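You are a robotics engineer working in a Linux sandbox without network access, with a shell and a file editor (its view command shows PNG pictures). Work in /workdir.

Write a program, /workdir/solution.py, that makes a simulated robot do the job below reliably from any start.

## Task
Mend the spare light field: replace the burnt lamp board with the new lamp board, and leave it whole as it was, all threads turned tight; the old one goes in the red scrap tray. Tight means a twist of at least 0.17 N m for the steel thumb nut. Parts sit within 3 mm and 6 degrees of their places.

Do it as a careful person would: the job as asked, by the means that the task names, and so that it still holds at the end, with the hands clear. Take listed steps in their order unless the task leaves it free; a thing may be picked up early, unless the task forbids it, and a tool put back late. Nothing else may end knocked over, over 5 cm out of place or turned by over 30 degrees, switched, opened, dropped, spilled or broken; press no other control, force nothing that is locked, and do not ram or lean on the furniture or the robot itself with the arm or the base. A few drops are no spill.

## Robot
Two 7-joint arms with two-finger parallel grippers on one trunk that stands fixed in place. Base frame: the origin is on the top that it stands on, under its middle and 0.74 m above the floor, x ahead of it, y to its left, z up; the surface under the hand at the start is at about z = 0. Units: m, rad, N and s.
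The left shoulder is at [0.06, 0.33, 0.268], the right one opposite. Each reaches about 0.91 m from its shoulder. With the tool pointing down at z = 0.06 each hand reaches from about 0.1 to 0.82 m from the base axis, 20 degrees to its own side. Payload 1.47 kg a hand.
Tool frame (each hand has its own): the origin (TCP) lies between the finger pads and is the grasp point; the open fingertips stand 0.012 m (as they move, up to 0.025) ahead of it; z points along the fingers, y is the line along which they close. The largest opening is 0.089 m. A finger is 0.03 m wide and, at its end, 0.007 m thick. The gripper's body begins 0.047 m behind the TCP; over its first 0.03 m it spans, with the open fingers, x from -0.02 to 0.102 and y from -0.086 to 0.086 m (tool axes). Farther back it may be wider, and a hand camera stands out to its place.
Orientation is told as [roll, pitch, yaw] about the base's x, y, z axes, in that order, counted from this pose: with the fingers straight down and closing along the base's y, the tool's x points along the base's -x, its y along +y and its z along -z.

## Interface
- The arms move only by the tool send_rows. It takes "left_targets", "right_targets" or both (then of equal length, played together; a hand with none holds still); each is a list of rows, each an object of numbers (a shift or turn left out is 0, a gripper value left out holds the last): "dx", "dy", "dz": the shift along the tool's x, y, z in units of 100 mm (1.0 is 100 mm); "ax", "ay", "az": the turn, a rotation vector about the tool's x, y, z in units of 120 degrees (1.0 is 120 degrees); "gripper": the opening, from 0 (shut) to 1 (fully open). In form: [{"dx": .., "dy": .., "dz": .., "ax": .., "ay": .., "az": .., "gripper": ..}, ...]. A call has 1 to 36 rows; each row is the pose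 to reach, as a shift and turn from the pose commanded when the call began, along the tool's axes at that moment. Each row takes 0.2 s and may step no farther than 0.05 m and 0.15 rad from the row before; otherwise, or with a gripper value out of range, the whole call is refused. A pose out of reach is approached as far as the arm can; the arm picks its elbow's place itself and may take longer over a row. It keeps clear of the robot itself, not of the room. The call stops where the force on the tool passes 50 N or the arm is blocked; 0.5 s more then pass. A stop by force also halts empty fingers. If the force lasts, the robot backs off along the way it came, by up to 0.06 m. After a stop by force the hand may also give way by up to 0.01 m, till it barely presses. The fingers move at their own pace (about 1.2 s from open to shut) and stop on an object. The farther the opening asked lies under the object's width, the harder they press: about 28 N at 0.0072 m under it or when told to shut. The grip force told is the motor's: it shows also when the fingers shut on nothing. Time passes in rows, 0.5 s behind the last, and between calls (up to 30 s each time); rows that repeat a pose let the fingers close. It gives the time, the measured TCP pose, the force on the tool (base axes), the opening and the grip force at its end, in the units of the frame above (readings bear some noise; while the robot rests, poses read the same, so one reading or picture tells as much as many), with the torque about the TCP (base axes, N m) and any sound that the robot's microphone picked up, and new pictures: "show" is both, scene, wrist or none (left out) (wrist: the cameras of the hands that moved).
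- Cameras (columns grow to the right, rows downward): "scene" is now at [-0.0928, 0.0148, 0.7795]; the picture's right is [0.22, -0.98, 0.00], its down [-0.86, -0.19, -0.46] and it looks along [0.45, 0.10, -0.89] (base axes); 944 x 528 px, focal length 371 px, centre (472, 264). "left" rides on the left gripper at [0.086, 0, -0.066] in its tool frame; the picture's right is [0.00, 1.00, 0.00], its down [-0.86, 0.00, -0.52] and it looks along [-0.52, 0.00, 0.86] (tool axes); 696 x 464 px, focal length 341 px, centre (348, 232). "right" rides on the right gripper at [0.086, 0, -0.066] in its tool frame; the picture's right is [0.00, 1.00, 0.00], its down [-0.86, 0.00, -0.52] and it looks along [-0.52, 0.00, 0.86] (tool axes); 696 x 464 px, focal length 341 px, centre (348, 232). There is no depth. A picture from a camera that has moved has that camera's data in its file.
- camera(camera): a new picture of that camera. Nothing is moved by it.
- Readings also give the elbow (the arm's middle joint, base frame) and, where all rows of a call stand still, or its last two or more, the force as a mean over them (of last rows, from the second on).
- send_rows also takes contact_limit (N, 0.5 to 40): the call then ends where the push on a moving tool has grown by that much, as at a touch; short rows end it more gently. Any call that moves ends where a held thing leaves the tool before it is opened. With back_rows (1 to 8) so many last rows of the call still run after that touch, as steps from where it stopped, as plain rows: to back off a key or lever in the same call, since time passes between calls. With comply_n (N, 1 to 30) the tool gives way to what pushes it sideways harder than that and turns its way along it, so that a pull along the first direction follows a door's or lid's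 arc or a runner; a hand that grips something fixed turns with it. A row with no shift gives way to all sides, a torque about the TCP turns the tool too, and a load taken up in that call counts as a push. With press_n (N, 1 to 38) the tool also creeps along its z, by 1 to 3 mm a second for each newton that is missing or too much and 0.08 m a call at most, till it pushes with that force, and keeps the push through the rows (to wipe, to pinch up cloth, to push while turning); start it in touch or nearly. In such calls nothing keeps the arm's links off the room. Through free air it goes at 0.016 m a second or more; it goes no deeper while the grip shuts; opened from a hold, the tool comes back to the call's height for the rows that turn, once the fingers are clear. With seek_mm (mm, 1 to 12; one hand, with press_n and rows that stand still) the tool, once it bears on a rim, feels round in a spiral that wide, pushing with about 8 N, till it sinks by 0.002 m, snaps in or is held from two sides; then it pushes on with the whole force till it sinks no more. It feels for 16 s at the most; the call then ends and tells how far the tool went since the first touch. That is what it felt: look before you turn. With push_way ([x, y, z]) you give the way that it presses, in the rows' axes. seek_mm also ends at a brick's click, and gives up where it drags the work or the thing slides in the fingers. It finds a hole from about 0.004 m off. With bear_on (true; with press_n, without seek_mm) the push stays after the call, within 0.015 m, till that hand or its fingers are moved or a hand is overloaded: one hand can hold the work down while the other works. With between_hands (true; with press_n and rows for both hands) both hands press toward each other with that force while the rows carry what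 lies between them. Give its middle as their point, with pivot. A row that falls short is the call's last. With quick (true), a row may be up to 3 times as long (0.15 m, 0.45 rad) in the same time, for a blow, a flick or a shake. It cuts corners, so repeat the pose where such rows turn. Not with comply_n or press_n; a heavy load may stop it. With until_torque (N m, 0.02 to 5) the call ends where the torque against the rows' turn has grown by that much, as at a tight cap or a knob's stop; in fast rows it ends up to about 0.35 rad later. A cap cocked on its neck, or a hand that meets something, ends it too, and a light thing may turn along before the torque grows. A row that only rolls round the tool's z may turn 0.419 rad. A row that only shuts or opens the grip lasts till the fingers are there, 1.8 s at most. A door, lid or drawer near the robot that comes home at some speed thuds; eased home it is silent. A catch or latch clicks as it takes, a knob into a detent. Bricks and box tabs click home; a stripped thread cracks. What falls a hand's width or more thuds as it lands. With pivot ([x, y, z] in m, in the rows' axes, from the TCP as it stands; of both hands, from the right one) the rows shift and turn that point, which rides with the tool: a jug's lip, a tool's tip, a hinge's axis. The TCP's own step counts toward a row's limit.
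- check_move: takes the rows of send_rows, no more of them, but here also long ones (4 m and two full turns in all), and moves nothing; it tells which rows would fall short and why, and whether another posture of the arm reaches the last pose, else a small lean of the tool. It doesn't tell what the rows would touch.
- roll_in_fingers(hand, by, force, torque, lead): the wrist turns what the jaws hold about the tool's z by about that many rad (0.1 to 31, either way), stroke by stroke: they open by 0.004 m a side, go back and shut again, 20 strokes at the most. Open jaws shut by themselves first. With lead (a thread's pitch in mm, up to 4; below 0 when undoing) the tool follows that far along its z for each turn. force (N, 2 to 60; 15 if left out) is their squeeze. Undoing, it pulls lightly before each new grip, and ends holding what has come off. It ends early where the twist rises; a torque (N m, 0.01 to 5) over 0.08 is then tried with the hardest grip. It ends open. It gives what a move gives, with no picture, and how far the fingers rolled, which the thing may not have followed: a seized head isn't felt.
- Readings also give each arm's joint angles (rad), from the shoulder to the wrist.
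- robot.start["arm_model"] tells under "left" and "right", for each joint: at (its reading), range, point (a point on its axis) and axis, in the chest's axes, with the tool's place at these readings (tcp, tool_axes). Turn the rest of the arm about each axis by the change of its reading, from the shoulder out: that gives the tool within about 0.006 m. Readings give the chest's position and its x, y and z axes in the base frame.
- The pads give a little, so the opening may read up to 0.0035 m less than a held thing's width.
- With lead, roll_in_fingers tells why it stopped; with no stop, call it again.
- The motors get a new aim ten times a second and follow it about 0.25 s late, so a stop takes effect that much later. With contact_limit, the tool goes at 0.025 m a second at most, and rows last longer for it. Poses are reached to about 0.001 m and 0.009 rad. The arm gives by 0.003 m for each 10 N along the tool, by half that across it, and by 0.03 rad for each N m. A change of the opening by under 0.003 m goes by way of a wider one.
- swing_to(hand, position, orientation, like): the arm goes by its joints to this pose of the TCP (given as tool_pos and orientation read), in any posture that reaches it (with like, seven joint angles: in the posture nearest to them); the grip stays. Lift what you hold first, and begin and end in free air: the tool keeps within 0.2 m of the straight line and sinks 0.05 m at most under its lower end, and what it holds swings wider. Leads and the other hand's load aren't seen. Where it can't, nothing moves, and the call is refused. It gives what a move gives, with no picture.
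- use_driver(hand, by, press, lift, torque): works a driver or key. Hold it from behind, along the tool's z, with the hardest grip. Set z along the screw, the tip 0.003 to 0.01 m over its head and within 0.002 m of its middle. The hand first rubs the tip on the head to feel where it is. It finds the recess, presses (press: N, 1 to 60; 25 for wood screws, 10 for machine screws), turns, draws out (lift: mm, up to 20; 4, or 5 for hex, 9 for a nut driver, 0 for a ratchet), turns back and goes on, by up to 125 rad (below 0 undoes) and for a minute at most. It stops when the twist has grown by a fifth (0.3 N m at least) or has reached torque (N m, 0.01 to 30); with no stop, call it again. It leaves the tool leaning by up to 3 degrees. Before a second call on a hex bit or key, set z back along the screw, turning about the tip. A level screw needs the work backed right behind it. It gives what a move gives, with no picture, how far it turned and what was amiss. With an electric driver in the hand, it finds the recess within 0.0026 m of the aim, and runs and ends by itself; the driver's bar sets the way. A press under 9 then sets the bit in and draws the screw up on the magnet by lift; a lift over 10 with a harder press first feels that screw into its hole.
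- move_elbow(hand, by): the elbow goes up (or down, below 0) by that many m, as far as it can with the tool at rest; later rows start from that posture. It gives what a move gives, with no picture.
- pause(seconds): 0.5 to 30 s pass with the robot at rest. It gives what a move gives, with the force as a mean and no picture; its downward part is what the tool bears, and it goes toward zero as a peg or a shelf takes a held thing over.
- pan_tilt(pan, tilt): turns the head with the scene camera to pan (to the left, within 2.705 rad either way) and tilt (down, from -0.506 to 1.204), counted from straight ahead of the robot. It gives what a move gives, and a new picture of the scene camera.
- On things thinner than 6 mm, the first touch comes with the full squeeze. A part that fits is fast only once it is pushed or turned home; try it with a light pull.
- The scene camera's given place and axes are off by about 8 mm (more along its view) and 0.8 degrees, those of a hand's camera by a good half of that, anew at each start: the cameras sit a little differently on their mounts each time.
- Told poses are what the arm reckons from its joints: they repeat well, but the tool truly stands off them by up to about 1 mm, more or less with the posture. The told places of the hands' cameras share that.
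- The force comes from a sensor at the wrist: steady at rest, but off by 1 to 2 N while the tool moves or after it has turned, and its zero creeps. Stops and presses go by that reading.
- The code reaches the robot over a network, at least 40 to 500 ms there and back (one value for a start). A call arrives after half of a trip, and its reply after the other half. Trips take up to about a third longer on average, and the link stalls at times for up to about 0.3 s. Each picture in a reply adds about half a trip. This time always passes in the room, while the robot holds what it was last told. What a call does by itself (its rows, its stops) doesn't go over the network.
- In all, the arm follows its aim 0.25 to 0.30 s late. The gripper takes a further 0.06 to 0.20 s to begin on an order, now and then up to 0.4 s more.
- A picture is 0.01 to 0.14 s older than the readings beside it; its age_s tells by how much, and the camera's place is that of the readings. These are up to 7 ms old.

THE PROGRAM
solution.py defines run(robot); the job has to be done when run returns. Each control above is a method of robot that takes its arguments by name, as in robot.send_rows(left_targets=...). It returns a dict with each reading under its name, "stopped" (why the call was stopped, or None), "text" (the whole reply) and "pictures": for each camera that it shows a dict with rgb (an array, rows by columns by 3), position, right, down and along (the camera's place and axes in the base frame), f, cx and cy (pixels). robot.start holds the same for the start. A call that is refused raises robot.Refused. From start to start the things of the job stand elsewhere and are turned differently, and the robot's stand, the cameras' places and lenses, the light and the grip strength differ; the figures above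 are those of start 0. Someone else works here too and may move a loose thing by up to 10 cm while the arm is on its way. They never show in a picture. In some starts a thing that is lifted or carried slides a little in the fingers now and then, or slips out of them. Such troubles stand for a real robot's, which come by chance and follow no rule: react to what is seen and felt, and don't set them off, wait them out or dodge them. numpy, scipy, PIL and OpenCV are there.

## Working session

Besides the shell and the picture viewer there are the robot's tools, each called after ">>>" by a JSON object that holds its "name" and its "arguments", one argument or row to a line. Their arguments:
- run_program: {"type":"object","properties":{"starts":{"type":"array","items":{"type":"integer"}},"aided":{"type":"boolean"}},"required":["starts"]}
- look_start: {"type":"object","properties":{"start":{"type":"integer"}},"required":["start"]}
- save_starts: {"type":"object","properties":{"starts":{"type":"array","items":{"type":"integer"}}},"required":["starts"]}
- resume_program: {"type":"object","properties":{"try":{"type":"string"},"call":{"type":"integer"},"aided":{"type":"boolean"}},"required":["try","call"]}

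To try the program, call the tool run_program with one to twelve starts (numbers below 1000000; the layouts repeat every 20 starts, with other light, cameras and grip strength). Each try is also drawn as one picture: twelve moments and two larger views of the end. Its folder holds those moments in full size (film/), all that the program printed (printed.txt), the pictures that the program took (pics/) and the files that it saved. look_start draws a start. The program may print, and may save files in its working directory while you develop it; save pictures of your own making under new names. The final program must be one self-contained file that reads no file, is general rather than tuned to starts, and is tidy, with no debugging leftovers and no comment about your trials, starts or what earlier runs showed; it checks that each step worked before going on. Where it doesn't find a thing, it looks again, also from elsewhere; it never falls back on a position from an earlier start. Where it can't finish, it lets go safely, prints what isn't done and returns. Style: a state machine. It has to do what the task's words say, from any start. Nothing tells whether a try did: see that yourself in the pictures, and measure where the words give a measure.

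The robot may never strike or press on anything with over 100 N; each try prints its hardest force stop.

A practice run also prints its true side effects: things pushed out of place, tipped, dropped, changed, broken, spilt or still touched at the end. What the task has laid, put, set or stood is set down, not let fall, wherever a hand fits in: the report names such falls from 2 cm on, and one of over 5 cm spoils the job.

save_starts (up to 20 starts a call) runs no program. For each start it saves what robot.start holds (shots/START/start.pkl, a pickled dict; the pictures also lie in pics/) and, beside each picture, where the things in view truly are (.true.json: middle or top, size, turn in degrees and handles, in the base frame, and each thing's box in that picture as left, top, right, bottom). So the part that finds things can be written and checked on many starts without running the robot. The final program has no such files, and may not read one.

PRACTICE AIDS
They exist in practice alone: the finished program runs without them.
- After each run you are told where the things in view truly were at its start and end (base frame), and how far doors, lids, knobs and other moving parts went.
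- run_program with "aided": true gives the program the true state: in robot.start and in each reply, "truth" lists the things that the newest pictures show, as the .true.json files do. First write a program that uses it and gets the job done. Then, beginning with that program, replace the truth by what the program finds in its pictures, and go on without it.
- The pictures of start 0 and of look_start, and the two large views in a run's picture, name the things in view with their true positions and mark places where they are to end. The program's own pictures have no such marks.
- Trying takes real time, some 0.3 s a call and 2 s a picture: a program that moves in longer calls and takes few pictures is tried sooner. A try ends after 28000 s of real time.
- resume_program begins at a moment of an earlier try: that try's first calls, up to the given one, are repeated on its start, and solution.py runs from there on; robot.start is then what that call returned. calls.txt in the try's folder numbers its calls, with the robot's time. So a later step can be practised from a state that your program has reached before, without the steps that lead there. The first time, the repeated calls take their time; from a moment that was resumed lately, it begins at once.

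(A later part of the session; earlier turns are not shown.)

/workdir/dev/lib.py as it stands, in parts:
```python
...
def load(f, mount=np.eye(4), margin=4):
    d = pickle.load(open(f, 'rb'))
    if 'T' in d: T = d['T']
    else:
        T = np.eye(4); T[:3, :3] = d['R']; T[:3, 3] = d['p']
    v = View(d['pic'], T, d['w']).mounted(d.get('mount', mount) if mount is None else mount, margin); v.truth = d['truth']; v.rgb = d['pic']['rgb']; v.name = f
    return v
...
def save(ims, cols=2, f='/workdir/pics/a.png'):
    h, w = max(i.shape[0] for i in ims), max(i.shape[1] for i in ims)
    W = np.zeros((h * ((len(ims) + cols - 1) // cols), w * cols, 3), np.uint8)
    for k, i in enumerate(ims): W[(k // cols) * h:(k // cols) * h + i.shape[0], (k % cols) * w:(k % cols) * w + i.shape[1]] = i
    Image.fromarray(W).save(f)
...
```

```bash
cd /workdir; cat src/20_vision.py
```

```text
def finger_reach(opening):
    """How far the fingertips stand ahead of the TCP; the fingers swing on links."""
    return math.sqrt(0.055 ** 2 - (opening / 2 - 0.009) ** 2) - 0.030


def finger_solids(opening):
    """The fingers and their links in the tool frame."""
    y, tip = opening / 2 / MM, finger_reach(opening) / MM
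    solids = []
    for s in SIDES:
        solids += [box(15, 3.5, tip - 20, tip, y=s * (y + 3.5)),
                   box(16, 6, tip - 62, tip - 20, y=s * (y + 6)),
                   Solid(rectangle(19, 9, tip - 46, y=s * (y + 14)) + rectangle(19, 22, tip - 75, y=s * (y + 24)))]
    return solids


# ---------------------------------------------------------------- pictures

KIT_BLUE = 0.10         # (blue - red) / (red + green + blue) of the kit board in white light


class View:
    """One picture with its camera's pose; for a hand camera also the tool's pose and opening."""

    def __init__(self, picture, tool=None, opening=None, kit_blue=KIT_BLUE):
        self.image = cv2.GaussianBlur(picture["rgb"].astype(np.float32), (0, 0), 0.7)
        self.f, self.centre = picture["f"], np.array([picture["cx"], picture["cy"]]) - 0.5
        self.told = np.eye(4)
        self.told[:3] = np.column_stack([picture[key] for key in ("right", "down", "along", "position")])
        self.camera = self.told
        self.tool, self.opening, self.kit_blue = tool, opening, kit_blue
        self.clear = np.ones(self.image.shape[:2], bool)

    def mounted(self, mount, margin=4):
        """Correct the camera's pose by how it sits on its mount, and mask the fingers."""
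        self.camera = self.told @ mount
        mask = np.zeros(self.image.shape[:2], np.uint8)
        for solid in finger_solids(self.opening):
            pixels = self.project(apply(self.tool, solid.corners))
            cv2.fillConvexPoly(mask, cv2.convexHull(pixels.round().astype(np.int32)), 1)
        self.clear = cv2.dilate(mask, np.ones((2 * margin + 1,) * 2, np.uint8)) == 0
        return self

    def project(self, points, camera=None):
        camera = self.camera if camera is None else camera
        local = (points - camera[:3, 3]) @ camera[:3, :3]
        return local[..., :2] / np.maximum(local[..., 2:], 0.01) * self.f + self.centre

    def on_level(self, pixels, z):
        """Where the rays through these pixels meet the level z."""
        rays = np.c_[(pixels - self.centre) / self.f, np.ones(len(pixels))] @ self.camera[:3, :3].T
        return self.camera[:3, 3] + rays * ((z - self.camera[2, 3]) / np.minimum(rays[:, 2:], -0.05))

    def cells(self, pixels):
        """Rows and columns of pixels, and whether each is in the picture and not behind a finger."""
        height, width = self.clear.shape
        columns, rows = np.rint(pixels[..., 0]).astype(int), np.rint(pixels[..., 1]).astype(int)
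        inside = (columns > 2) & (columns < width - 3) & (rows > 2) & (rows < height - 3)
        rows, columns = rows * inside, columns * inside
        return rows, columns, inside & self.clear[rows, columns]

    def sees(self, points, bodies):
        """Which points show, given the (shape, pose) pairs that may hide them."""
        shown = self.cells(self.project(points))[2]
        for shape, T in bodies:
            shown &= ~shape.hides(apply(inv(T), points), apply(inv(T), self.camera[:3, 3]))
        return shown

    @cached_property
    def blueness(self):
        return (self.image[..., 2] - self.image[..., 0]) / (self.image.sum(axis=2) + 1)

    @cached_property
    def colour_masks(self):
        """One mask for each of COLOURS."""
        red, green, _ = self.image.transpose(2, 0, 1)
        light = self.image.mean(axis=2)
        light = light / np.median(light[self.clear])
        cool = self.blueness - self.kit_blue + KIT_BLUE
        pale = np.abs(cool) < 0.068
        return np.array([(cool < -0.11) & (green > 0.56 * red) & (light > 0.25), (cool < -0.1) & (green < 0.56 * red),
                         cool > 0.05, pale & (light > 0.75), pale, light < 0.75, (cool < -0.1) & (green > 0.7 * red)])

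    @cached_property
    def edge_distances(self):
        """For each of eight directions, every pixel's distance to the nearest edge that runs that way."""
        level = cv2.GaussianBlur(np.log(self.image + 35), (0, 0), 0.6) * 1000
        dx, dy = cv2.Sobel(level, cv2.CV_32F, 1, 0), cv2.Sobel(level, cv2.CV_32F, 0, 1)
        channel = (dx * dx + dy * dy).argmax(axis=2)[..., None]
        dx, dy = (np.take_along_axis(d, channel, axis=2)[..., 0] for d in (dx, dy))
        edges = (cv2.Canny(dx.astype(np.int16), dy.astype(np.int16), 130, 240, L2gradient=True) > 0) & self.clear
        course = np.arctan2(dx, -dy)
        return np.array([cv2.distanceTransform(
            np.uint8(~(edges & (np.abs(wrap(course - k * math.pi / 8, math.pi)) < 0.4))), cv2.DIST_L2, 3)
            for k in range(8)]).clip(0, 1000)

    def edges_near(self, pixels, normals, span):
        """Offset along each normal to the likeliest edge within span pixels; NaN where there is none."""
        steps = np.arange(-span - 1, span + 1.01, 0.5)
        line = pixels[:, None] + steps[None, :, None] * normals[:, None]
        profile = 0
        for side in (-1.0, 0.0, 1.0):
            grid = (line + side * normals[:, None, ::-1] * [1, -1]).astype(np.float32)
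            profile = profile + cv2.remap(self.image, grid, None, cv2.INTER_CUBIC, borderMode=cv2.BORDER_REPLICATE) / 3
        slope = norm(profile[:, 2:] - profile[:, :-2], axis=2)
        before, here, after = slope[:, :-2], slope[:, 1:-1], slope[:, 2:]
        offsets = steps[2:-2] + 0.25 * (before - after) / np.minimum(before - 2 * here + after, -1e-6)
        contrast = here / (norm(profile[:, 2:-2], axis=2) + 60)
        peak = (here >= before) & (here > after) & (contrast > 0.017)
        merit = peak * np.sqrt(np.minimum(contrast, 0.1)) * np.exp(-(steps[2:-2] / span) ** 2)
        best = merit.argmax(axis=1)
        return np.where(peak.any(axis=1), offsets[np.arange(len(best)), best], np.nan)


def match_edges(view, shape, T, others, span):
    """Pair the shape's visible edge points with edges in the picture.

    Gives their indices, their pixels, the normals there and the offsets of the edges found.
    """
    points = apply(T, shape.points)
    index = np.flatnonzero(view.sees(points, [(shape, T)] + list(others)))
    pixels = view.project(points[index])
    if not len(index):
        return index, pixels, pixels, np.zeros(0)
    along = view.project(points[index] + 0.1 * MM * shape.tangents[index] @ T[:3, :3].T) - pixels
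    along /= norm(along, axis=1, keepdims=True) + 1e-12
    normals = along[:, ::-1] * [1, -1]
    return index, pixels, normals, view.edges_near(pixels, normals, span)


def uncrowded(pixels, normals):
    """Which edge points have no other edge of the shape running so close that the two would blur."""
    between = pixels[None] - pixels[:, None]
    across = np.abs((between * normals[:, None]).sum(axis=2))
    beside = (across > 0.4) & (across < 3) & (norm(between, axis=2) < 9) & (np.abs(normals @ normals.T) > 0.985)
    return ~beside.any(axis=1)


def robust_solve(errors, x, spread, scale):
    """Parameters x that make the pixel errors small, outliers aside; spread is their prior about zero."""
    for _ in range(3):
        e = errors(x)
        J = np.column_stack([(errors(x + step) - e) / 1e-6 for step in np.eye(len(x)) * 1e-6])
        weight = np.maximum(1 - (e / scale) ** 2, 0) ** 2
        x = x - np.linalg.solve(J.T * weight @ J + np.diag(spread ** -2.0), J.T @ (weight * e) + x / spread ** 2)
    return x


def edge_targets(view, shape, T, others, span):
    """Points of the shape, and the lines in the picture on which they should lie."""
    index, pixels, normals, offsets = match_edges(view, shape, T, others, span)
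    keep = np.isfinite(offsets)
    if span < 3:
        keep &= uncrowded(pixels, normals)
    return shape.points[index[keep]], normals[keep], ((pixels * normals).sum(axis=1) + offsets)[keep]


def fit(shape, T, views, spread, others=(), about=None, spans=(5, 3, 2, 2)):
    """Refine a pose on the edges in the views.

    spread tells how far it may be off along and about the axes of the frame `about` (its own if left out).
    """
    about = T if about is None else about
    local = inv(about) @ T
    x = np.zeros(6)
    for span in spans:
        targets = [edge_targets(view, shape, about @ from_vector(x) @ local, others, span) for view in views]

        def errors(v):
            moved = about @ from_vector(v) @ local
            return np.concatenate([(view.project(apply(moved, points)) * normals).sum(axis=1) - lines
                                   for view, (points, normals, lines) in zip(views, targets)])

        x = robust_solve(errors, x, np.asarray(spread, float), 1.2 * span if span > 2 else 1.5)
    return about @ from_vector(x) @ local


def fit_mount(shape, T, views, mount, others, spans=(7, 5, 3, 2, 2, 2)):
    """Refine how the camera sits on its mount together with the pose of a part that lies flat."""
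    spread = np.array([0.01, 0.01, 1e-5, 1e-3, 1e-3, 0.1] + [0.006] * 3 + [0.012] * 3)
    x = np.r_[np.zeros(6), to_vector(mount)]
    for span in spans:
        targets = [edge_targets(view.mounted(from_vector(x[6:])), shape, T @ from_vector(x[:6]), others, span)
                   for view in views]

        def errors(v):
            moved, seat = T @ from_vector(v[:6]), from_vector(v[6:])
            return np.concatenate([(view.project(apply(moved, points), view.told @ seat) * normals).sum(axis=1) - lines
                                   for view, (points, normals, lines) in zip(views, targets)])

        x = robust_solve(errors, x, spread, 1.2 * span if span > 2 else 1.5)
    return T @ from_vector(x[:6]), from_vector(x[6:])


def agreement(shape, T, views, others=()):
    """From 0 to 1, how well the edges and colours in the views bear out that the part lies at T."""
    hits, colours = [], []
    for view in views:
        offsets = match_edges(view, shape, T, others, 2)[3]
        hits.append(np.exp(-(np.nan_to_num(offsets, nan=9) / 1.2) ** 2))
        spots = apply(T, shape.spots)
        rows, columns, _ = view.cells(view.project(spots))
        colours.append(view.colour_masks[shape.colours, rows, columns][view.sees(spots, [(shape, T)] + list(others))])
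    hits, colours = np.concatenate(hits), np.concatenate(colours)
    return hits.sum() / max(len(hits), 0.25 * len(shape.points)) * (0.5 + 0.5 * (colours.sum() + 0.5) / (len(colours) + 1))


# ---------------------------------------------------------------- searching for a part

FLAT = (0.01, 0.01, 0.0004, 0.002, 0.002, 0.2)      # freedom of a part that lies on a known level
FREE = (0.01, 0.01, 0.01, 0.2, 0.2, 0.2)


def likeness(shape, poses, views, slack=None):
    """A quick score for many poses at once: by colours and, given a slack in m, also by edges."""
    total = 0
    for view in views:
        local = (inv(view.camera) @ poses).astype(np.float32)
        turn, at = local[:, :3, :3].transpose(0, 2, 1), local[:, None, :3, 3]
        bearing = ((turn @ -local[:, :3, 3:])[..., 0] @ BEARINGS.T.astype(np.float32)).argmax(axis=1)

        def pixels_of(points):
            seen = points.astype(np.float32) @ turn + at
            return seen[..., :2] / np.maximum(seen[..., 2:], 0.01) * view.f + view.centre.astype(np.float32)

        def share(values, clear, shown):
            return ((np.where(clear, values, 0.4) * shown).sum(axis=1) + 0.4) / (shown.sum(axis=1) + 1)

        rows, columns, clear = view.cells(pixels_of(shape.spots))
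        total = total + 0.4 * share(view.colour_masks[shape.colours, rows, columns], clear, shape.spots_shown[bearing])
        if slack:
            pixels = pixels_of(shape.points[shape.few])
            along = pixels_of(shape.points[shape.few] + MM * shape.tangents[shape.few]) - pixels
            course = np.rint(np.arctan2(along[..., 1], along[..., 0]) * 8 / math.pi).astype(int) % 8
            rows, columns, clear = view.cells(pixels)
            miss = view.edge_distances[course, rows, columns] / (1 + slack * view.f / np.maximum(at[..., 2], 0.05))
            total = total + share(np.maximum(1 - miss, 0), clear, shape.points_shown[bearing])
    return total / len(views)


def likeliest(shape, poses, views, count, slack=None):
    """The best of the poses, in order."""
    scores = np.concatenate([likeness(shape, poses[i:i + 4000], views, slack) for i in range(0, len(poses), 4000)])
    return poses[np.argsort(-scores, kind="stable")[:count]]


def distinct(poses, cell):
    """The first pose in each cell of position and heading."""
    heading = np.arctan2(poses[:, 1, 0], poses[:, 0, 0]) % math.pi
    keys = np.c_[poses[:, :2, 3] / cell, heading / 0.5, poses[:, 2, 2] + 0.5]
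    return poses[np.sort(np.unique(np.floor(keys), axis=0, return_index=True)[1])]


def jitters(spread, count, rng):
    """Random small poses; the first is no change."""
    steps = rng.normal(size=(count, 6)) * spread
    steps[0] = 0
    poses = np.tile(np.eye(4), (count, 1, 1))
    poses[:, :3, :3], poses[:, :3, 3] = Rotation.from_rotvec(steps[:, 3:]).as_matrix(), steps[:, :3]
    return poses


def climb(shape, poses, views, spread, rng):
    """Improve each pose by ever smaller random steps, dropping the poorer ones on the way."""
    for scale in (1, 0.8, 0.6, 0.45, 0.35, 0.25, 0.18, 0.12):
        count = max(30, 2400 // len(poses))
        trials = poses[:, None] @ jitters(np.array(spread) * scale, count, rng)
        scores = likeness(shape, trials.reshape(-1, 4, 4), views, MM + 2 * spread[0] * scale).reshape(-1, count)
        poses = trials[np.arange(len(poses)), scores.argmax(axis=1)][np.argsort(-scores.max(axis=1))]
        poses = poses[:max(8, int(0.7 * len(poses)))]
    return poses


def best_fit(shape, poses, views, spread, others=(), about=None):
    """Fit each pose; gives the one that agrees best, and its agreement."""
    fitted = [fit(shape, T, views, spread, others, about) for T in poses]
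    return max(((T, agreement(shape, T, views, others)) for T in fitted), key=lambda found: found[1], default=(None, 0))


class Relief:
    """Height of the table and the given bodies on a grid around the robot."""
    CELL, HALF = 0.002, 450

    def __init__(self, bodies):
        self.grid = np.zeros((2 * self.HALF,) * 2, np.float32)
        blocks = [apply(T, solid.corners) for shape, T in bodies for solid in shape.solids]
        for corners in sorted(blocks, key=lambda corners: corners[:, 2].max()):
            cv2.fillConvexPoly(self.grid, cv2.convexHull(self.index(corners)), float(corners[:, 2].max()))

    def index(self, points):
        return (np.rint(points[..., :2] / self.CELL) + self.HALF).clip(0, 2 * self.HALF - 1).astype(np.int32)

    def under(self, points):
        index = self.index(points)
        return self.grid[index[..., 1], index[..., 0]]


def strewn(shape, centre, half, bodies, count, rng, tumbled):
    """Random poses within centre +- half that rest on the bodies; if tumbled, half of them tilted."""
    lean = rng.normal(size=(count, 3)) * [0.3, 0.3, 0] * (rng.random((count, 1)) < 0.5) * tumbled
    angles = np.c_[rng.choice(shape.rolls, count) * tumbled, rng.uniform(-math.pi, math.pi, count)]
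    poses = np.tile(np.eye(4, dtype=np.float32), (count, 1, 1))
    poses[:, :3, :3] = Rotation.from_rotvec(lean).as_matrix() @ Rotation.from_euler("xz", angles).as_matrix()
    poses[:, :2, 3] = centre[:2] + rng.uniform(-1, 1, (count, 2)) * half
    feet = np.vstack([shape.points[shape.few[:24]], shape.corners[shape.corners[:, 2] == 0][::2]]).astype(np.float32)
    feet = feet @ poses[:, :3, :3].transpose(0, 2, 1) + poses[:, None, :3, 3]
    poses[:, 2, 3] = (Relief(bodies).under(feet) - feet[..., 2]).max(axis=1)
    return poses


def search(shape, views, centre, half, bodies, level=None):
    """Look for a part within centre +- half: lying flat at a given level, or any way up on the bodies."""
    rng = np.random.default_rng(0)
    count = int(np.clip(np.prod(half) * 2e6, 40000, 160000))
    poses = strewn(shape, centre, half, bodies, count, rng, tumbled=level is None)
    size = min(shape.half[0], 0.05)
    step, turn = 0.001 + 0.07 * size, min(0.25, 0.005 / shape.half[0])
    spread = (step, step, step, turn, turn, turn)
    if level is not None:
        poses[:, 2, 3], spread = level, (step, step, 0, 0, 0, turn)
    poses = likeliest(shape, likeliest(shape, poses, views, 16000), views, 4000, 2.5 * step)
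    poses = distinct(climb(shape, distinct(poses, 3 * step)[:160], views, spread, rng), step)
    twins = [other.middle(T) for other, T in bodies if np.allclose(other.half, shape.half)]
    poses = [T for T in poses.astype(float) if all(norm(shape.middle(T) - twin) > 0.012 for twin in twins)]
    return best_fit(shape, [from_vector(to_vector(T)) for T in poses[:6]], views, FREE if level is None else FLAT, bodies)
```

```bash
cd /workdir; cat dev/base.py dev/e6.py dev/lib.py dev/t2.py dev/t3.py; cat /tmp/t.py
```

```text
import math, pickle, time
import numpy as np
import cv2
from scipy.spatial.transform import Rotation as Rot

R0 = np.diag([-1.0, 1.0, -1.0])

def ori(roll=0, pitch=0, yaw=0):
    return Rot.from_euler('xyz', [roll, pitch, yaw]).as_matrix() @ R0

class Arm:
    def __init__(s, robot, side):
        s.r, s.side = robot, side
        s.n = 0
        s.take(robot.start)
    def take(s, rep):
        s.rep = rep
        k = s.side
        s.p = np.array(rep[k + '_tool_pos']); s.o = np.array(rep[k + '_orientation'], float); s.R = ori(*s.o)
        s.q = rep[k + '_joint angles']
        mid = s.q[6] + 2.0 if k == 'left' else -s.q[6] - 2.3
        s.o[2] += 2 * math.pi * round((mid - s.o[2]) / (2 * math.pi))
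        s.F = np.array(rep[k + '_contact_force']); s.T = np.array(rep[k + '_torque'])
        s.w = rep[k + '_grip_width']; s.gf = rep[k + '_grasp_force']
        return rep
    def go(s, p=None, o=None, grip=None, step=0.04, astep=0.14, hold=0, **kw):
        p = s.p if p is None else np.array(p, float)
        o = s.o if o is None else np.array(o, float)
        while True:
            n = max(1, math.ceil(np.linalg.norm(p - s.p) / step), math.ceil(np.linalg.norm(o - s.o) / astep))
            m = min(n, 36 - hold)
            rows = []
            for i in list(range(1, m + 1)) + [m] * hold:
                a = s.R.T @ (p - s.p) * i / n * 10
                b = Rot.from_matrix(s.R.T @ ori(*(s.o + (o - s.o) * i / n))).as_rotvec() / (2 * math.pi / 3)
                row = dict(dx=a[0], dy=a[1], dz=a[2], ax=b[0], ay=b[1], az=b[2])
                row = {k: float(v) for k, v in row.items()}
                if grip is not None: row['gripper'] = float(min(1, max(0, grip / 0.089)))
                rows.append(row)
            rep = s.take(s.r.send_rows(**{s.side + '_targets': rows}, **kw))
            if rep['stopped']:
                if 'as much as was asked' not in rep['stopped']:
                    s.log('STOP'); print(extra(rep))
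                    if s.side == 'left': truth(s.shot('stop'), ''); truth(s.r.camera(camera='scene'), 'nut', 'lamp', 'pane', 'frame'); raise SystemError
                return rep
            if m == n: return rep
    def spin(s, by, dz=0, astep=0.4, **kw):
        n = math.ceil(abs(by) / astep)
        rows = [dict(az=by * i / n / (2 * math.pi / 3), dz=dz * 10 * i / n) for i in range(1, n + 1)]
        return s.take(s.r.send_rows(**{s.side + '_targets': rows}, **kw))
    def grip(s, w):
        return s.take(s.r.send_rows(**{s.side + '_targets': [dict(gripper=w / 0.089)]}))
    def fine(s, p, o, **kw):
        s.go(p, o, **kw)
        for i in range(3):
            if np.linalg.norm(s.p - p) < 0.0003 and np.linalg.norm(s.o - o) < 0.004: break
            s.go(p, o)
    def log(s, tag=''):
        print(tag, 't', s.rep['time_s'], 'p', s.p.round(4), 'o', s.o.round(3), 'q7', s.q[6], 'F', s.F, 'T', s.T, 'w', s.w, 'gf', s.gf, (s.rep['stopped'] or '')[:60])
    def shot(s, name):
        rep = s.r.camera(camera=s.side)
        pickle.dump(dict(pic=rep['pictures'][s.side], p=s.p, R=s.R, w=s.w, truth=rep.get('truth')), open('%02d_%s.pkl' % (s.n, name), 'wb'))
        s.n += 1
        return rep

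def extra(rep):
    known = ('tool_pos', 'orientation', 'contact_force', '_torque', 'grip_width', 'grasp_force', 'joint angles', 'elbow', 'chest', 'head pan', 'time_s', 'text', 'pictures', 'truth', 'joints allow', 'right_', 'stopped in')
    return {k: v for k, v in rep.items() if not any(n in k for n in known)}

def truth(rep, *names):
    out = []
    for t in rep.get('truth') or []:
        if any(n in t['name'] for n in names):
            print('    TRUE', t['name'], t.get('centre'), t.get('yaw'), t.get('tilt'), t.get('foot_top_z'))
            out.append(t)
    return out

import builtins
_f = open('log.txt', 'w')
def print(*a):
    builtins.print(*a, file=_f, flush=True)
np.set_printoptions(suppress=True)

def run(robot):
    try: job(robot)
    except SystemError: builtins.print('stopped')

def tr(rep, name, near=None):
    c = [t for t in rep.get('truth') or [] if name in t['name']]
    if near is not None: c.sort(key=lambda t: np.linalg.norm(np.array(t['centre']) - near))
    return c[0] if c else dict(centre=[0, 0, 0], yaw=0, tilt=0, foot_top_z=0)

H = math.pi / 2
Y = [0, 0, H]
V = [0, 0.54, H]
S = 2 * math.pi * 10 / 12
U = 2 * math.pi / 3

def stroke(L, sign, back=True, **kw):
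    n = 13
    rows = [dict(gripper=0)] + [dict(az=sign * S * i / n / U, dz=sign * 0.00833 * i / n) for i in range(1, n + 1)]
    if back:
        rows += [dict(rows[-1], gripper=0.036 / 0.089)] + [dict(az=sign * S * i / n / U, dz=sign * 0.00833) for i in range(n - 1, -1, -1)]
    L.take(L.r.send_rows(left_targets=rows, **kw))

def rel(L, name, tag=''):
    b = tr(L.rep, name, L.p)
    print('  ', tag, 't', L.rep['time_s'], 'c', b['centre'], 'rel', ((np.array(b['centre']) - L.p) * 1000).round(0), b['yaw'], 'tilt', b['tilt'], b['foot_top_z'], 'w', L.w, 'F', L.F, 'T', L.T, extra(L.rep) if len(extra(L.rep)) > 1 else '')

def undo(L, n):
    L.go(n + [0, 0, 0.11], [0, 0, 3 * H - S], grip=0.036)
    L.fine(n + [0, 0, 0.0765], [0, 0, 3 * H - S]); L.log('at nut')
    for i in range(8):
        stroke(L, -1, i < 7); L.log('  stroke')
    L.go(L.p + [0, 0, 0.012], step=0.002, contact_limit=3); L.log('pull')
    if L.rep['stopped']:
        r = L.take(L.r.roll_in_fingers(hand='left', by=-12, lead=-1.0)); L.log('roll'); print(extra(r))
    L.go(L.p + [0, 0, 0.006])

def job(robot):
    L, Rr = Arm(robot, 'left'), Arm(robot, 'right')
    key = round(robot.start['left_tool_pos'][0], 4)
    Rr.go([0.30, -0.5, 0.3], [0, 0, 0])
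    c = np.array(tr(robot.start, 'housing')['centre']); c[2] = 0
    print(L.q)
    L.take(robot.swing_to(hand='left', position=list(c + [0.05, 0, 0.25]), orientation=[0, 0, H], like=[1.0, -0.4, 0, 2.3, 0, 1.2, -0.6])); L.log('swung'); print(L.q, L.rep['left_elbow'])
    if key in (0.4178, 0.3831): return nut_test(robot, L, c, key == 0.3831)
    park = [c + [0.10, -0.08, 0], c + [0.16, -0.08, 0]]
    for k, u in enumerate((0.068, -0.068)):
        n = c + [0, u, 0]
        undo(L, n)
        L.go(n + [0, 0, 0.105], Y); L.shot('nutheld'); rel(L, 'nut')
        L.go(park[k] + [0, 0, 0.105], Y); rel(L, 'nut')
        L.go(park[k] + [0, 0, 0.05], Y); rel(L, 'nut')
        for j in range(2):
            L.go(park[k] + [0, -0.15, 0.06], Y); rel(L, 'nut'); print(L.q)
            L.go(park[k] + [0, 0, 0.06], Y); rel(L, 'nut')
        L.shot('nutheld')
        L.go(park[k] + [0, 0, 0.030], Y, step=0.002, contact_limit=3); L.log('down')
        L.grip(0.04); L.go(park[k] + [0, 0, 0.11], Y)
    L.go(c + [0.13, -0.04, 0.08], V, grip=0.089); L.shot('nuts'); L.go(c + [0.13, -0.04, 0.12], V)
    L.go(c + [0, 0.04, 0.12], V); L.shot('frame_on')
    q = c + [0, 0.19, 0]
    for k, tilt in enumerate((0.33, 0.17, 0.0, 0.33)):
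        f = tr(L.rep, 'frame') if k else dict(centre=c + [0, 0, 0.054]); f = np.array(f['centre'])
        o = [tilt, 0, H]; R = ori(*o)
        tip = f + [0.052, -0.034, -0.010 + 0.0075 + 0.007 * math.sin(tilt)]
        p = tip + R[:, 1] * 0.0045 - R[:, 2] * 0.025
        L.go([p[0], p[1], 0.11], o, grip=0.02)
        L.fine(p + [0, 0, 0.022], o); L.shot('frame_pre')
        L.go(p, o, contact_limit=4); L.log('at rib %.2f' % tilt)
        L.grip(0); rel(L, 'frame', 'gripped')
        L.go(L.p + [0, 0, 0.03], step=0.003, contact_limit=4); L.shot('frame_held'); rel(L, 'frame', 'lifted')
        g = L.p - f; g[2] = 0
        for w in ([0, 0, 0.105], [0, 0, 0.065], [0.02, 0.05, 0.065], [0, 0, 0.065]):
            L.go(q + g + w, o, step=0.03); rel(L, 'frame')
        L.take(robot.pause(seconds=8)); rel(L, 'frame', 'paused'); L.shot('frame_held')
        L.go(q + g + [0, 0, 0.03], o, step=0.002, contact_limit=3); rel(L, 'frame', 'down')
        L.grip(0.02); L.go(L.p + [0, 0, 0.05]); rel(L, 'frame', 'left')
    L.go(q + [0, 0.04, 0.12], V, grip=0.089); L.shot('frame_off')
    L.go(c + [0, 0.04, 0.12], V); L.shot('pane_on')
    g = np.array([0.063, 0, 0])
    L.fine(c + g + [0, 0, 0.10], Y, grip=0.018)
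    L.go(c + g + [0, 0, 0.0702], Y, contact_limit=4); L.log('at tab')
    L.grip(0); rel(L, 'pane', 'gripped')
    L.go(L.p + [0, 0, 0.035], step=0.003, contact_limit=4); rel(L, 'pane', 'lifted'); L.shot('pane_held')
    q = c + [0.125, -0.195, 0]
    for w in ([0, 0, 0.105], [0, 0, 0.07], [0, 0.1, 0.07], [0, 0, 0.07]):
        L.go(q + g + w, Y, step=0.03); rel(L, 'pane'); print(L.q)
    L.shot('pane_held')
    L.go(q + g + [0, 0, 0.03], Y, step=0.002, contact_limit=3); L.log('down')
    L.grip(0.02); L.go(q + g + [0, 0, 0.11], Y)
    L.go(q + [0, 0.04, 0.12], V, grip=0.089); L.shot('pane_off')
    L.go(c + [0, 0.04, 0.12], V); L.shot('burnt_in')
    L.go(c + [0.06, 0.04, 0.3], V); L.shot('high')
    L.go(c + [0.12, 0.0, 0.28], [0, 0.54, 0]); L.shot('high')

def nut_test(robot, L, c, hard):
    n = c + [0, 0.068, 0]
    L.go(n + [0, 0, 0.11], Y, grip=0.036); L.shot('pre')
    L.fine(n + [0, 0, 0.0765], Y); L.grip(0); rel(L, 'nut', 'gripped')
    for i in range(10):
        L.spin(-0.02 * (1 + i // 3)); rel(L, 'nut', 'break %.3f' % L.o[2])
    L.grip(0.036); L.go(L.p + [0, 0, 0.02])
    undo(L, n)
    o = [0, 0, 3 * H]
    for off in ((0.0007, 0.0014, 0.002, 0.003) if not hard else ()) + (0,):
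        L.fine(n + [off, 0, 0.094], o); L.shot('nutover')
        L.go(L.p - [0, 0, 0.016], step=0.001, contact_limit=3); L.log('off %.4f' % off); rel(L, 'nut')
        if off:
            L.go(L.p + [0, 0, 0.01], step=0.002, contact_limit=4); L.log(' up')
    for i in range(10):
        stroke(L, 1, False, until_torque=0.12); L.log('  stroke'); rel(L, 'nut')
        if L.rep['stopped']: print(extra(L.rep)); break
        L.grip(0.036); L.spin(-S)
    L.grip(0.036); L.fine(n + [0, 0, 0.0765], o); L.log('open'); L.grip(0)
    for i in range(60):
        L.spin(0.03); rel(L, 'nut', 'tight %.3f' % L.o[2])
        if abs(L.T[2]) > (2 if hard else 0.3): break
    rel(L, 'housing')
    L.grip(0.036); L.log('open'); L.grip(0)
    for i in range(10):
        L.spin(-0.02 * (1 + i // 3)); rel(L, 'nut', 'break %.3f' % L.o[2])
    L.grip(0.036); L.go(L.p + [0, 0, 0.04])
import glob, pickle, sys, os, time
exec(''.join(open(f).read() for f in sorted(glob.glob('/workdir/src/*.py'))))
from PIL import Image
np.set_printoptions(suppress=True, precision=2, linewidth=200)
def load(f, mount=np.eye(4), margin=4):
    d = pickle.load(open(f, 'rb'))
    if 'T' in d: T = d['T']
    else:
        T = np.eye(4); T[:3, :3] = d['R']; T[:3, 3] = d['p']
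    v = View(d['pic'], T, d['w']).mounted(d.get('mount', mount) if mount is None else mount, margin); v.truth = d['truth']; v.rgb = d['pic']['rgb']; v.name = f
    return v
def true_pose(v, name, k=0):
    c = [t for t in v.truth if name in t['name'] and 'centre' in t]
    if len(c) <= k: return None
    t = c[k]
    return pose([t['centre'][0], t['centre'][1], t['centre'][2] - t['size'][2] / 2 if t['tilt'] else t['foot_top_z'][0]], math.radians(t['yaw']))
def draw(v, items, k=2, crop=None, others=()):
    im = cv2.resize(v.rgb, None, fx=k, fy=k, interpolation=cv2.INTER_CUBIC)
    cs, _ = cv2.findContours(cv2.resize((~v.clear).astype(np.uint8), None, fx=k, fy=k), cv2.RETR_LIST, cv2.CHAIN_APPROX_SIMPLE)
    cv2.drawContours(im, cs, -1, (255, 255, 0), 1)
    for shape, T in items:
        i, p, n, o = match_edges(v, shape, T, [b for b in items if b[1] is not T] + list(others), 2)
        for q, e in zip(p, o):
            cv2.circle(im, tuple(int(a) for a in np.rint((q + 0.5) * k - 0.5)), 1, (0, 255, 0) if abs(e) < 1 else (255, 0, 0), -1)
    if crop: im = im[crop[1] * k:crop[3] * k, crop[0] * k:crop[2] * k]
    return im
def save(ims, cols=2, f='/workdir/pics/a.png'):
    h, w = max(i.shape[0] for i in ims), max(i.shape[1] for i in ims)
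    W = np.zeros((h * ((len(ims) + cols - 1) // cols), w * cols, 3), np.uint8)
    for k, i in enumerate(ims): W[(k // cols) * h:(k // cols) * h + i.shape[0], (k % cols) * w:(k % cols) * w + i.shape[1]] = i
    Image.fromarray(W).save(f)
def cal(run, pat='*_cal.pkl'):
    vs = [load(f) for f in sorted(glob.glob(f'/workdir/runs/{run}/{pat}'))]
    T = true_pose(vs[0], 'frame')
    others = [(NUT, T @ pose([0.068 * s, 0, 0.006])) for s in SIDES] + [(PANE, raised(T, -0.003))]
    T1, m = fit_mount(FRAME, T, vs, np.eye(4), others, spans=(25, 20, 15, 12, 10, 7, 5, 3, 2, 2, 2))
    return vs, T, T1, m, others
exec(open('/workdir/dev/lib.py').read())
rng=np.random.default_rng(0)
def support(shape,T,v,others):
    i,p,n,o=match_edges(v,shape,T,others,2); return np.sum(np.exp(-np.nan_to_num(o,nan=9)**2))/max(len(o),20)
def multi(shape,T,v,others,s=0.003,n=12):
    c=[fit(shape,shifted(T,rng.normal(0,s,3)*(k>0)),[v],[.01,.01,.01,.02,.02,.03],others) for k in range(n)]
    return max(c,key=lambda A:support(shape,A,v,others))
def cal2(run):
    vs,T,T1,m,others=cal(run)
    for it in range(2):
        A=[];b=[]
        for v in vs:
            v.mounted(m); P=multi(FRAME,T,v,[])
            A.append(np.c_[np.eye(3)[:,:2],-v.camera[:3,:3]]); b.append(P[:3,3]-T[:3,3])
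        x=np.linalg.lstsq(np.vstack(A),np.concatenate(b),rcond=None)[0]
        m=m@pose(x[2:]); 
        if it==0: m[:3,:3]=np.eye(3)
        T1,m=fit_mount(FRAME,shifted(T,[x[0],x[1],0]),vs,m,others)
    for v in vs: v.mounted(m)
    return vs,T,T1,m,others
if __name__=='__main__':
  M={}
  for run in ['005_start0'] + [f'006_start{s}' for s in (1,2,3,5,6,7,10,14)]:
    vs, T, T1, m, others = cal2(run); M[int(run.split('start')[1])]=m
    res=[]
    for v in vs:
        i,p,n,o = match_edges(v, FRAME, T1, others, 2)
        res.append('%.2f/%.2f'%(np.mean(np.abs(o)<1), np.nanmedian(np.abs(o))))
    print(run, to_vector(inv(T)@T1)*1000, to_vector(m)*1000, res)
  pickle.dump(M,open('/workdir/dev/mounts.pkl','wb'))
__name__='x'; exec(open('/workdir/dev/t2.py').read())
M=pickle.load(open('/workdir/dev/mounts.pkl','rb'))
def views(*pats):
    out=[]
    for p in pats:
        for f in sorted(glob.glob('/workdir/runs/'+p)):
            s=int(f.split('start')[1].split('/')[0])
            if s in M: out.append(load(f,M[s]))
    return out
def dims(shape,name,vs,span=4,hold=None,free=0.002):
    rows={}
    for v in vs:
      for k in range(2):
        T=true_pose(v,name,k)
        if T is None: continue
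        P=fit(shape,T,[v],[free,free,0.0002,.002,.002,.03],spans=(5,3,2,2))
        i,p,n,o=match_edges(v,shape,P,[],span)
        keep=np.isfinite(o)&uncrowded(p,n) if len(i) else []
        for j,q,nn,oo in zip(i[keep],p[keep],n[keep],o[keep]):
            X=shape.points[j]; t=shape.tangents[j]
            if abs(t[0])>.9999: key=('y',round(abs(X[1])*1000,1),round(X[2]*1000,1)); d=np.array([0,np.sign(X[1]),0])
            elif abs(t[1])>.9999: key=('x',round(abs(X[0])*1000,1),round(X[2]*1000,1)); d=np.array([np.sign(X[0]),0,0])
            else:
                d=np.cross(t,UP); c=np.array([0.068*np.sign(X[0]) if abs(X[0])>.05 else 0,0]); key=('r',round(norm(X[:2]-c)*1000,1),round(X[2]*1000,1))
            J=[(v.project(apply(P,X+e*1e-4))-q)@nn/0.1 for e in (d,UP)]
            rows.setdefault(key,[]).append(J+[oo])
    print(name,len(vs))
    for key,r in sorted(rows.items()):
        r=np.array(r); x=np.array([np.median(r[:,2]/r[:,0]),0])
        for it in range(10):
            w=1/(1+((r[:,:2]@x-r[:,2])/0.3)**2); x=np.linalg.solve(r[:,:2].T*w@r[:,:2]+np.eye(2)*0.3,r[:,:2].T@(w*r[:,2]))
        print('  ',key[0],float(key[1]),float(key[2]),'->',np.array(key[1:])+x,len(r),round(np.median(np.abs(r[:,:2]@x-r[:,2])),2))
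__name__='x'; exec(open('/workdir/dev/t2.py').read())
M=pickle.load(open('/workdir/dev/mounts.pkl','rb'))
def views(*pats):
    out=[]
    for p in pats:
        for f in sorted(glob.glob('/workdir/runs/'+p)):
            s=int(f.split('start')[1].split('/')[0])
            if s in M: out.append(load(f,M[s]))
    return out
def dims(shape,name,vs,span=4,hold=None,free=0.002):
    rows={}
    for v in vs:
      for k in range(2):
        T=true_pose(v,name,k)
        if T is None: continue
        P=fit(shape,T,[v],[free,free,0.0002,.002,.002,.03],spans=(5,3,2,2))
        i,p,n,o=match_edges(v,shape,P,[],span)
        keep=np.isfinite(o)&uncrowded(p,n) if len(i) else []
        for j,q,nn,oo in zip(i[keep],p[keep],n[keep],o[keep]):
            X=shape.points[j]; t=shape.tangents[j]
            if abs(t[0])>.9999: key=('y',round(abs(X[1])*1000,1),round(X[2]*1000,1)); d=np.array([0,np.sign(X[1]),0])
            elif abs(t[1])>.9999: key=('x',round(abs(X[0])*1000,1),round(X[2]*1000,1)); d=np.array([np.sign(X[0]),0,0])
            else:
                d=np.cross(t,UP); c=np.array([0.068*np.sign(X[0]) if abs(X[0])>.05 else 0,0]); key=('r',round(norm(X[:2]-c)*1000,1),round(X[2]*1000,1))
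            J=[(v.project(apply(P,X+e*1e-4))-q)@nn/0.1 for e in (d,UP)]
            rows.setdefault(key,[]).append(J+[oo])
    print(name,len(vs))
    for key,r in sorted(rows.items()):
        r=np.array(r); x=np.array([np.median(r[:,2]/r[:,0]),0])
        for it in range(10):
            w=1/(1+((r[:,:2]@x-r[:,2])/0.3)**2); x=np.linalg.solve(r[:,:2].T*w@r[:,:2]+np.eye(2)*0.3,r[:,:2].T@(w*r[:,2]))
        print('  ',key[0],float(key[1]),float(key[2]),'->',np.array(key[1:])+x,len(r),round(np.median(np.abs(r[:,:2]@x-r[:,2])),2))
import json
def err(shape,T,G):
    if T is None: return 'none'
    return '%s %.0f/%.0f'%(((shape.middle(T)-shape.middle(G))*1000).round(0), 0 if shape is NUT else math.degrees(wrap(yaw_of(T)-yaw_of(G),math.pi)), math.degrees(tilt_of(T)))
for s in range(0,20,2):
    d=pickle.load(open(f'/workdir/shots/{s}/start.pkl','rb')); v=View(d['pictures']['scene']); v.truth=json.load(open(f'/workdir/shots/{s}/pics/000_scene.true.json'))['things']
    t=time.time(); K,q=search(KIT,[v],np.array([0.35,0]),(0.25,0.35),[],0.0)
    print(s,'kit',err(KIT,K,true_pose(v,'kit')),round(q,2),round(time.time()-t,1))
for s in (1,2,3,5,6,7,10,14):
    vs=views(f'006_start{s}/*high.pkl'); K=true_pose(vs[1],'kit'); out=[]; t=time.time()
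    r,c,ok=vs[1].cells(vs[1].project(apply(K,KIT.spots))); kb=np.median(vs[1].blueness[r,c][ok])
    for v in vs: v.kit_blue=kb
    for shape,name,lev in ((KIT,'kit',0),(TRAY,'red scrap',.009),(FRAME,'frame',.044),(NEW_BOARD,'new',None)):
        T,q=search(shape,vs,K[:3,3],(0.2,0.38),[(KIT,K)] if shape is not KIT else [],lev); out.append('%s %s q%.2f'%(name,err(shape,T,true_pose(vs[1],name)),q))
    print(s,round(kb,3),' | '.join(out),round(time.time()-t,1))
for s in (3,10):
    vs=views(f'007_start{s}/*high.pkl'); K=true_pose(vs[1],'kit'); B=[(KIT,K),(TRAY,true_pose(vs[1],'red scrap')),(HOUSING,true_pose(vs[1],'housing'))]
    for shape,name in ((FRAME,'frame'),(PANE,'pane'),(NEW_BOARD,'new'),(BURNT_BOARD,'burnt'),(NUT,'nut'),(NUT,'nut'),(NUT,'nut'),(NEW_BOARD,'new'),(PANE,'pane'),(FRAME,'frame')):
        t=time.time(); T,q=search(shape,vs,K[:3,3],(0.2,0.38),B); print(s,name,err(shape,T,true_pose(vs[1],name)),round(q,2),round(time.time()-t,1))
        if q>0.5: B.append((shape,T))
```

View /workdir/start0/pics/000_scene.png

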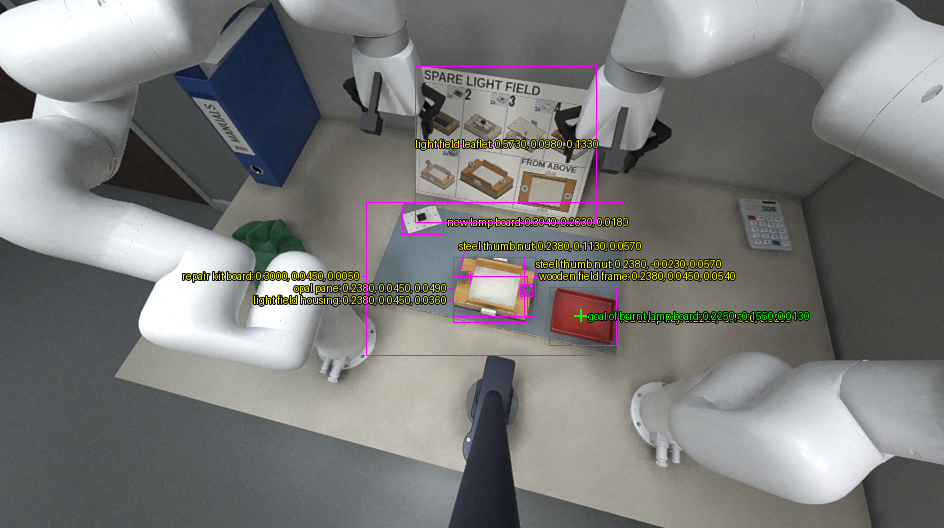

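```bash
cd /workdir; ls runs; ls runs/005_start0 runs/006_start1 runs/007_start3 runs/007_start9; cat > /tmp/v.py <<'E'
exec(open('/workdir/dev/lib.py').read())
import sys
ims=[]
for p in sys.argv[2:]:
    for f in sorted(glob.glob('/workdir/runs/'+p)):
        ims.append(pickle.load(open(f,'rb'))['pic']['rgb'])
save(ims,int(sys.argv[1]))
E
cp /tmp/v.py dev/v.py; python dev/v.py 2 '007_start3/*high.pkl' '006_start2/*high.pkl'
```

```text
002_start0
003_start0
004_start0
005_start0
006_start1
006_start10
006_start14
006_start2
006_start3
006_start5
006_start6
006_start7
007_start10
007_start12
007_start3
007_start4
007_start8
007_start9
runs/005_start0:
00_high.pkl
01_cal.pkl
02_cal.pkl
03_cal.pkl
04_cal.pkl
05_cal.pkl
06_spun.pkl
07_spun.pkl
08_nutheld.pkl
09_spun.pkl
10_spun.pkl
11_nutheld.pkl
12_nuts.pkl
13_frame_on.pkl
14_frame_pre.pkl
15_frame_grip.pkl
16_frame_held.pkl
17_frame_held2.pkl
18_frame_off.pkl
19_pane_on.pkl
20_pane_pre.pkl
21_pane_grip.pkl
22_pane_held.pkl
23_pane_held2.pkl
24_pane_off.pkl
25_burnt_in.pkl
26_burnt_in3.pkl
27_burnt_in2.pkl
28_burnt_held.pkl
29_tray.pkl
30_empty.pkl
31_empty2.pkl
32_empty3.pkl
calls.txt
film
film.png
pics
printed.txt
solution.py

runs/006_start1:
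00_high.pkl
01_high.pkl
02_cal.pkl
03_cal.pkl
04_cal.pkl
05_cal.pkl
06_cal.pkl
07_board.pkl
08_board.pkl
09_held.pkl
10_board.pkl
11_board.pkl
12_held.pkl
13_board.pkl
14_board.pkl
15_held.pkl
calls.txt
film
film.png
pics
printed.txt
solution.py

runs/007_start3:
00_nutheld.pkl
01_nutheld.pkl
02_nutheld.pkl
03_nutheld.pkl
04_nuts.pkl
05_frame_on.pkl
06_frame_pre.pkl
07_frame_held.pkl
08_frame_held.pkl
09_frame_pre.pkl
10_frame_held.pkl
11_frame_held.pkl
12_frame_pre.pkl
13_frame_held.pkl
14_frame_held.pkl
15_frame_pre.pkl
16_frame_held.pkl
17_frame_held.pkl
18_frame_off.pkl
19_pane_on.pkl
20_pane_held.pkl
21_pane_held.pkl
22_pane_off.pkl
23_burnt_in.pkl
24_high.pkl
25_high.pkl
calls.txt
film
film.png
log.txt
pics
printed.txt
solution.py

runs/007_start9:
00_nutheld.pkl
01_nutheld.pkl
02_nutheld.pkl
03_stop.pkl
calls.txt
film
film.png
log.txt
pics
printed.txt
solution.py
```

View /workdir/pics/a.png

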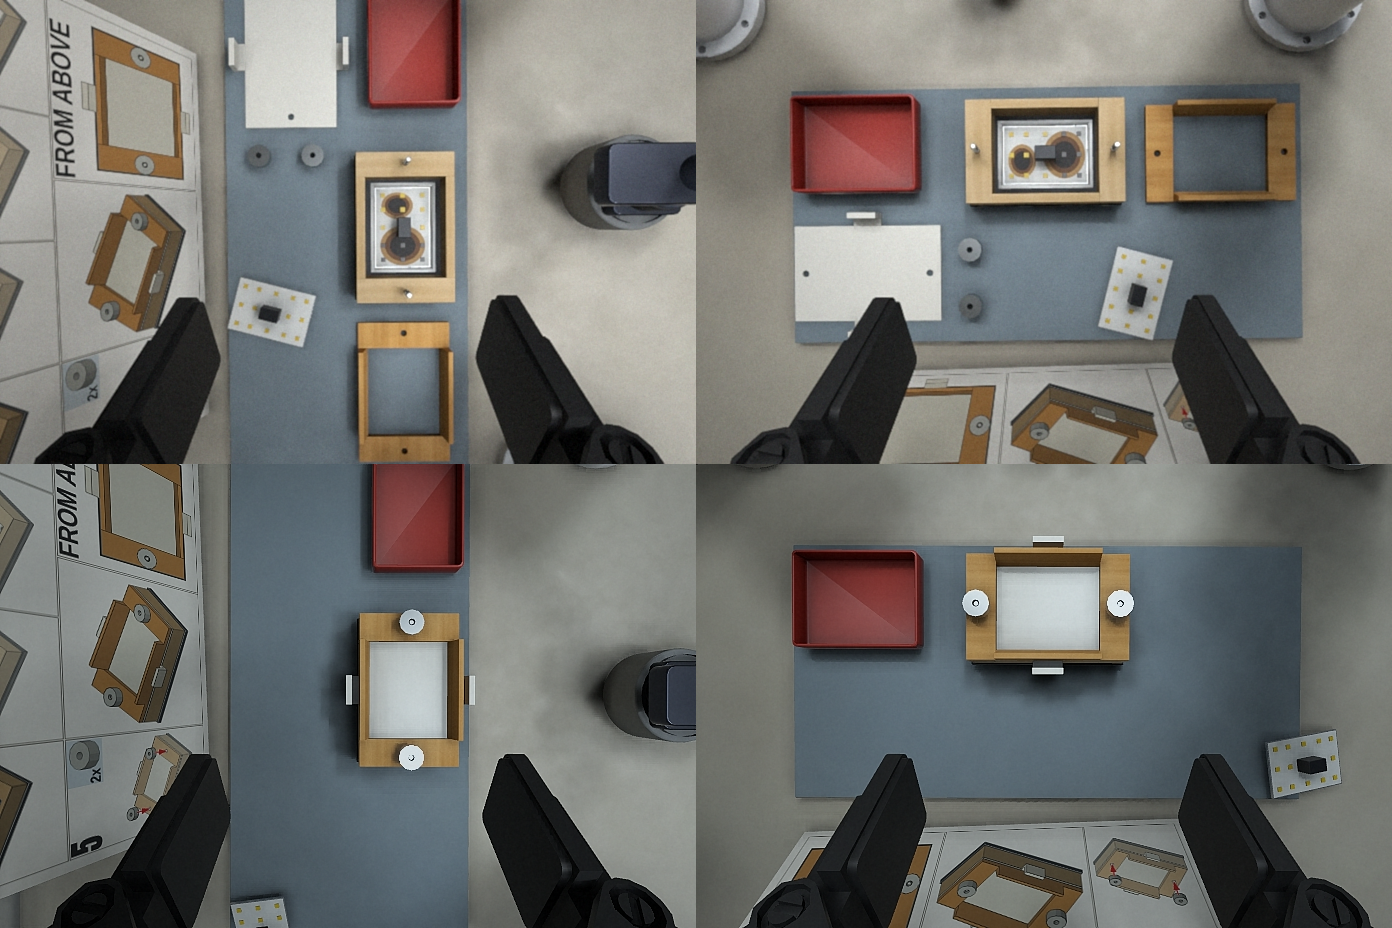

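```bash
cd /workdir; python dev/v.py 3 '007_start3/00_nutheld.pkl' '007_start3/10_frame_held.pkl' '007_start3/20_pane_held.pkl' '005_start0/28_burnt_held.pkl' '006_start2/09_held.pkl' '005_start0/30_empty.pkl' '007_start3/04_nuts.pkl' '007_start3/09_frame_pre.pkl' '007_start4/0[1]_nutover.pkl'
```

```text
(no output)
```

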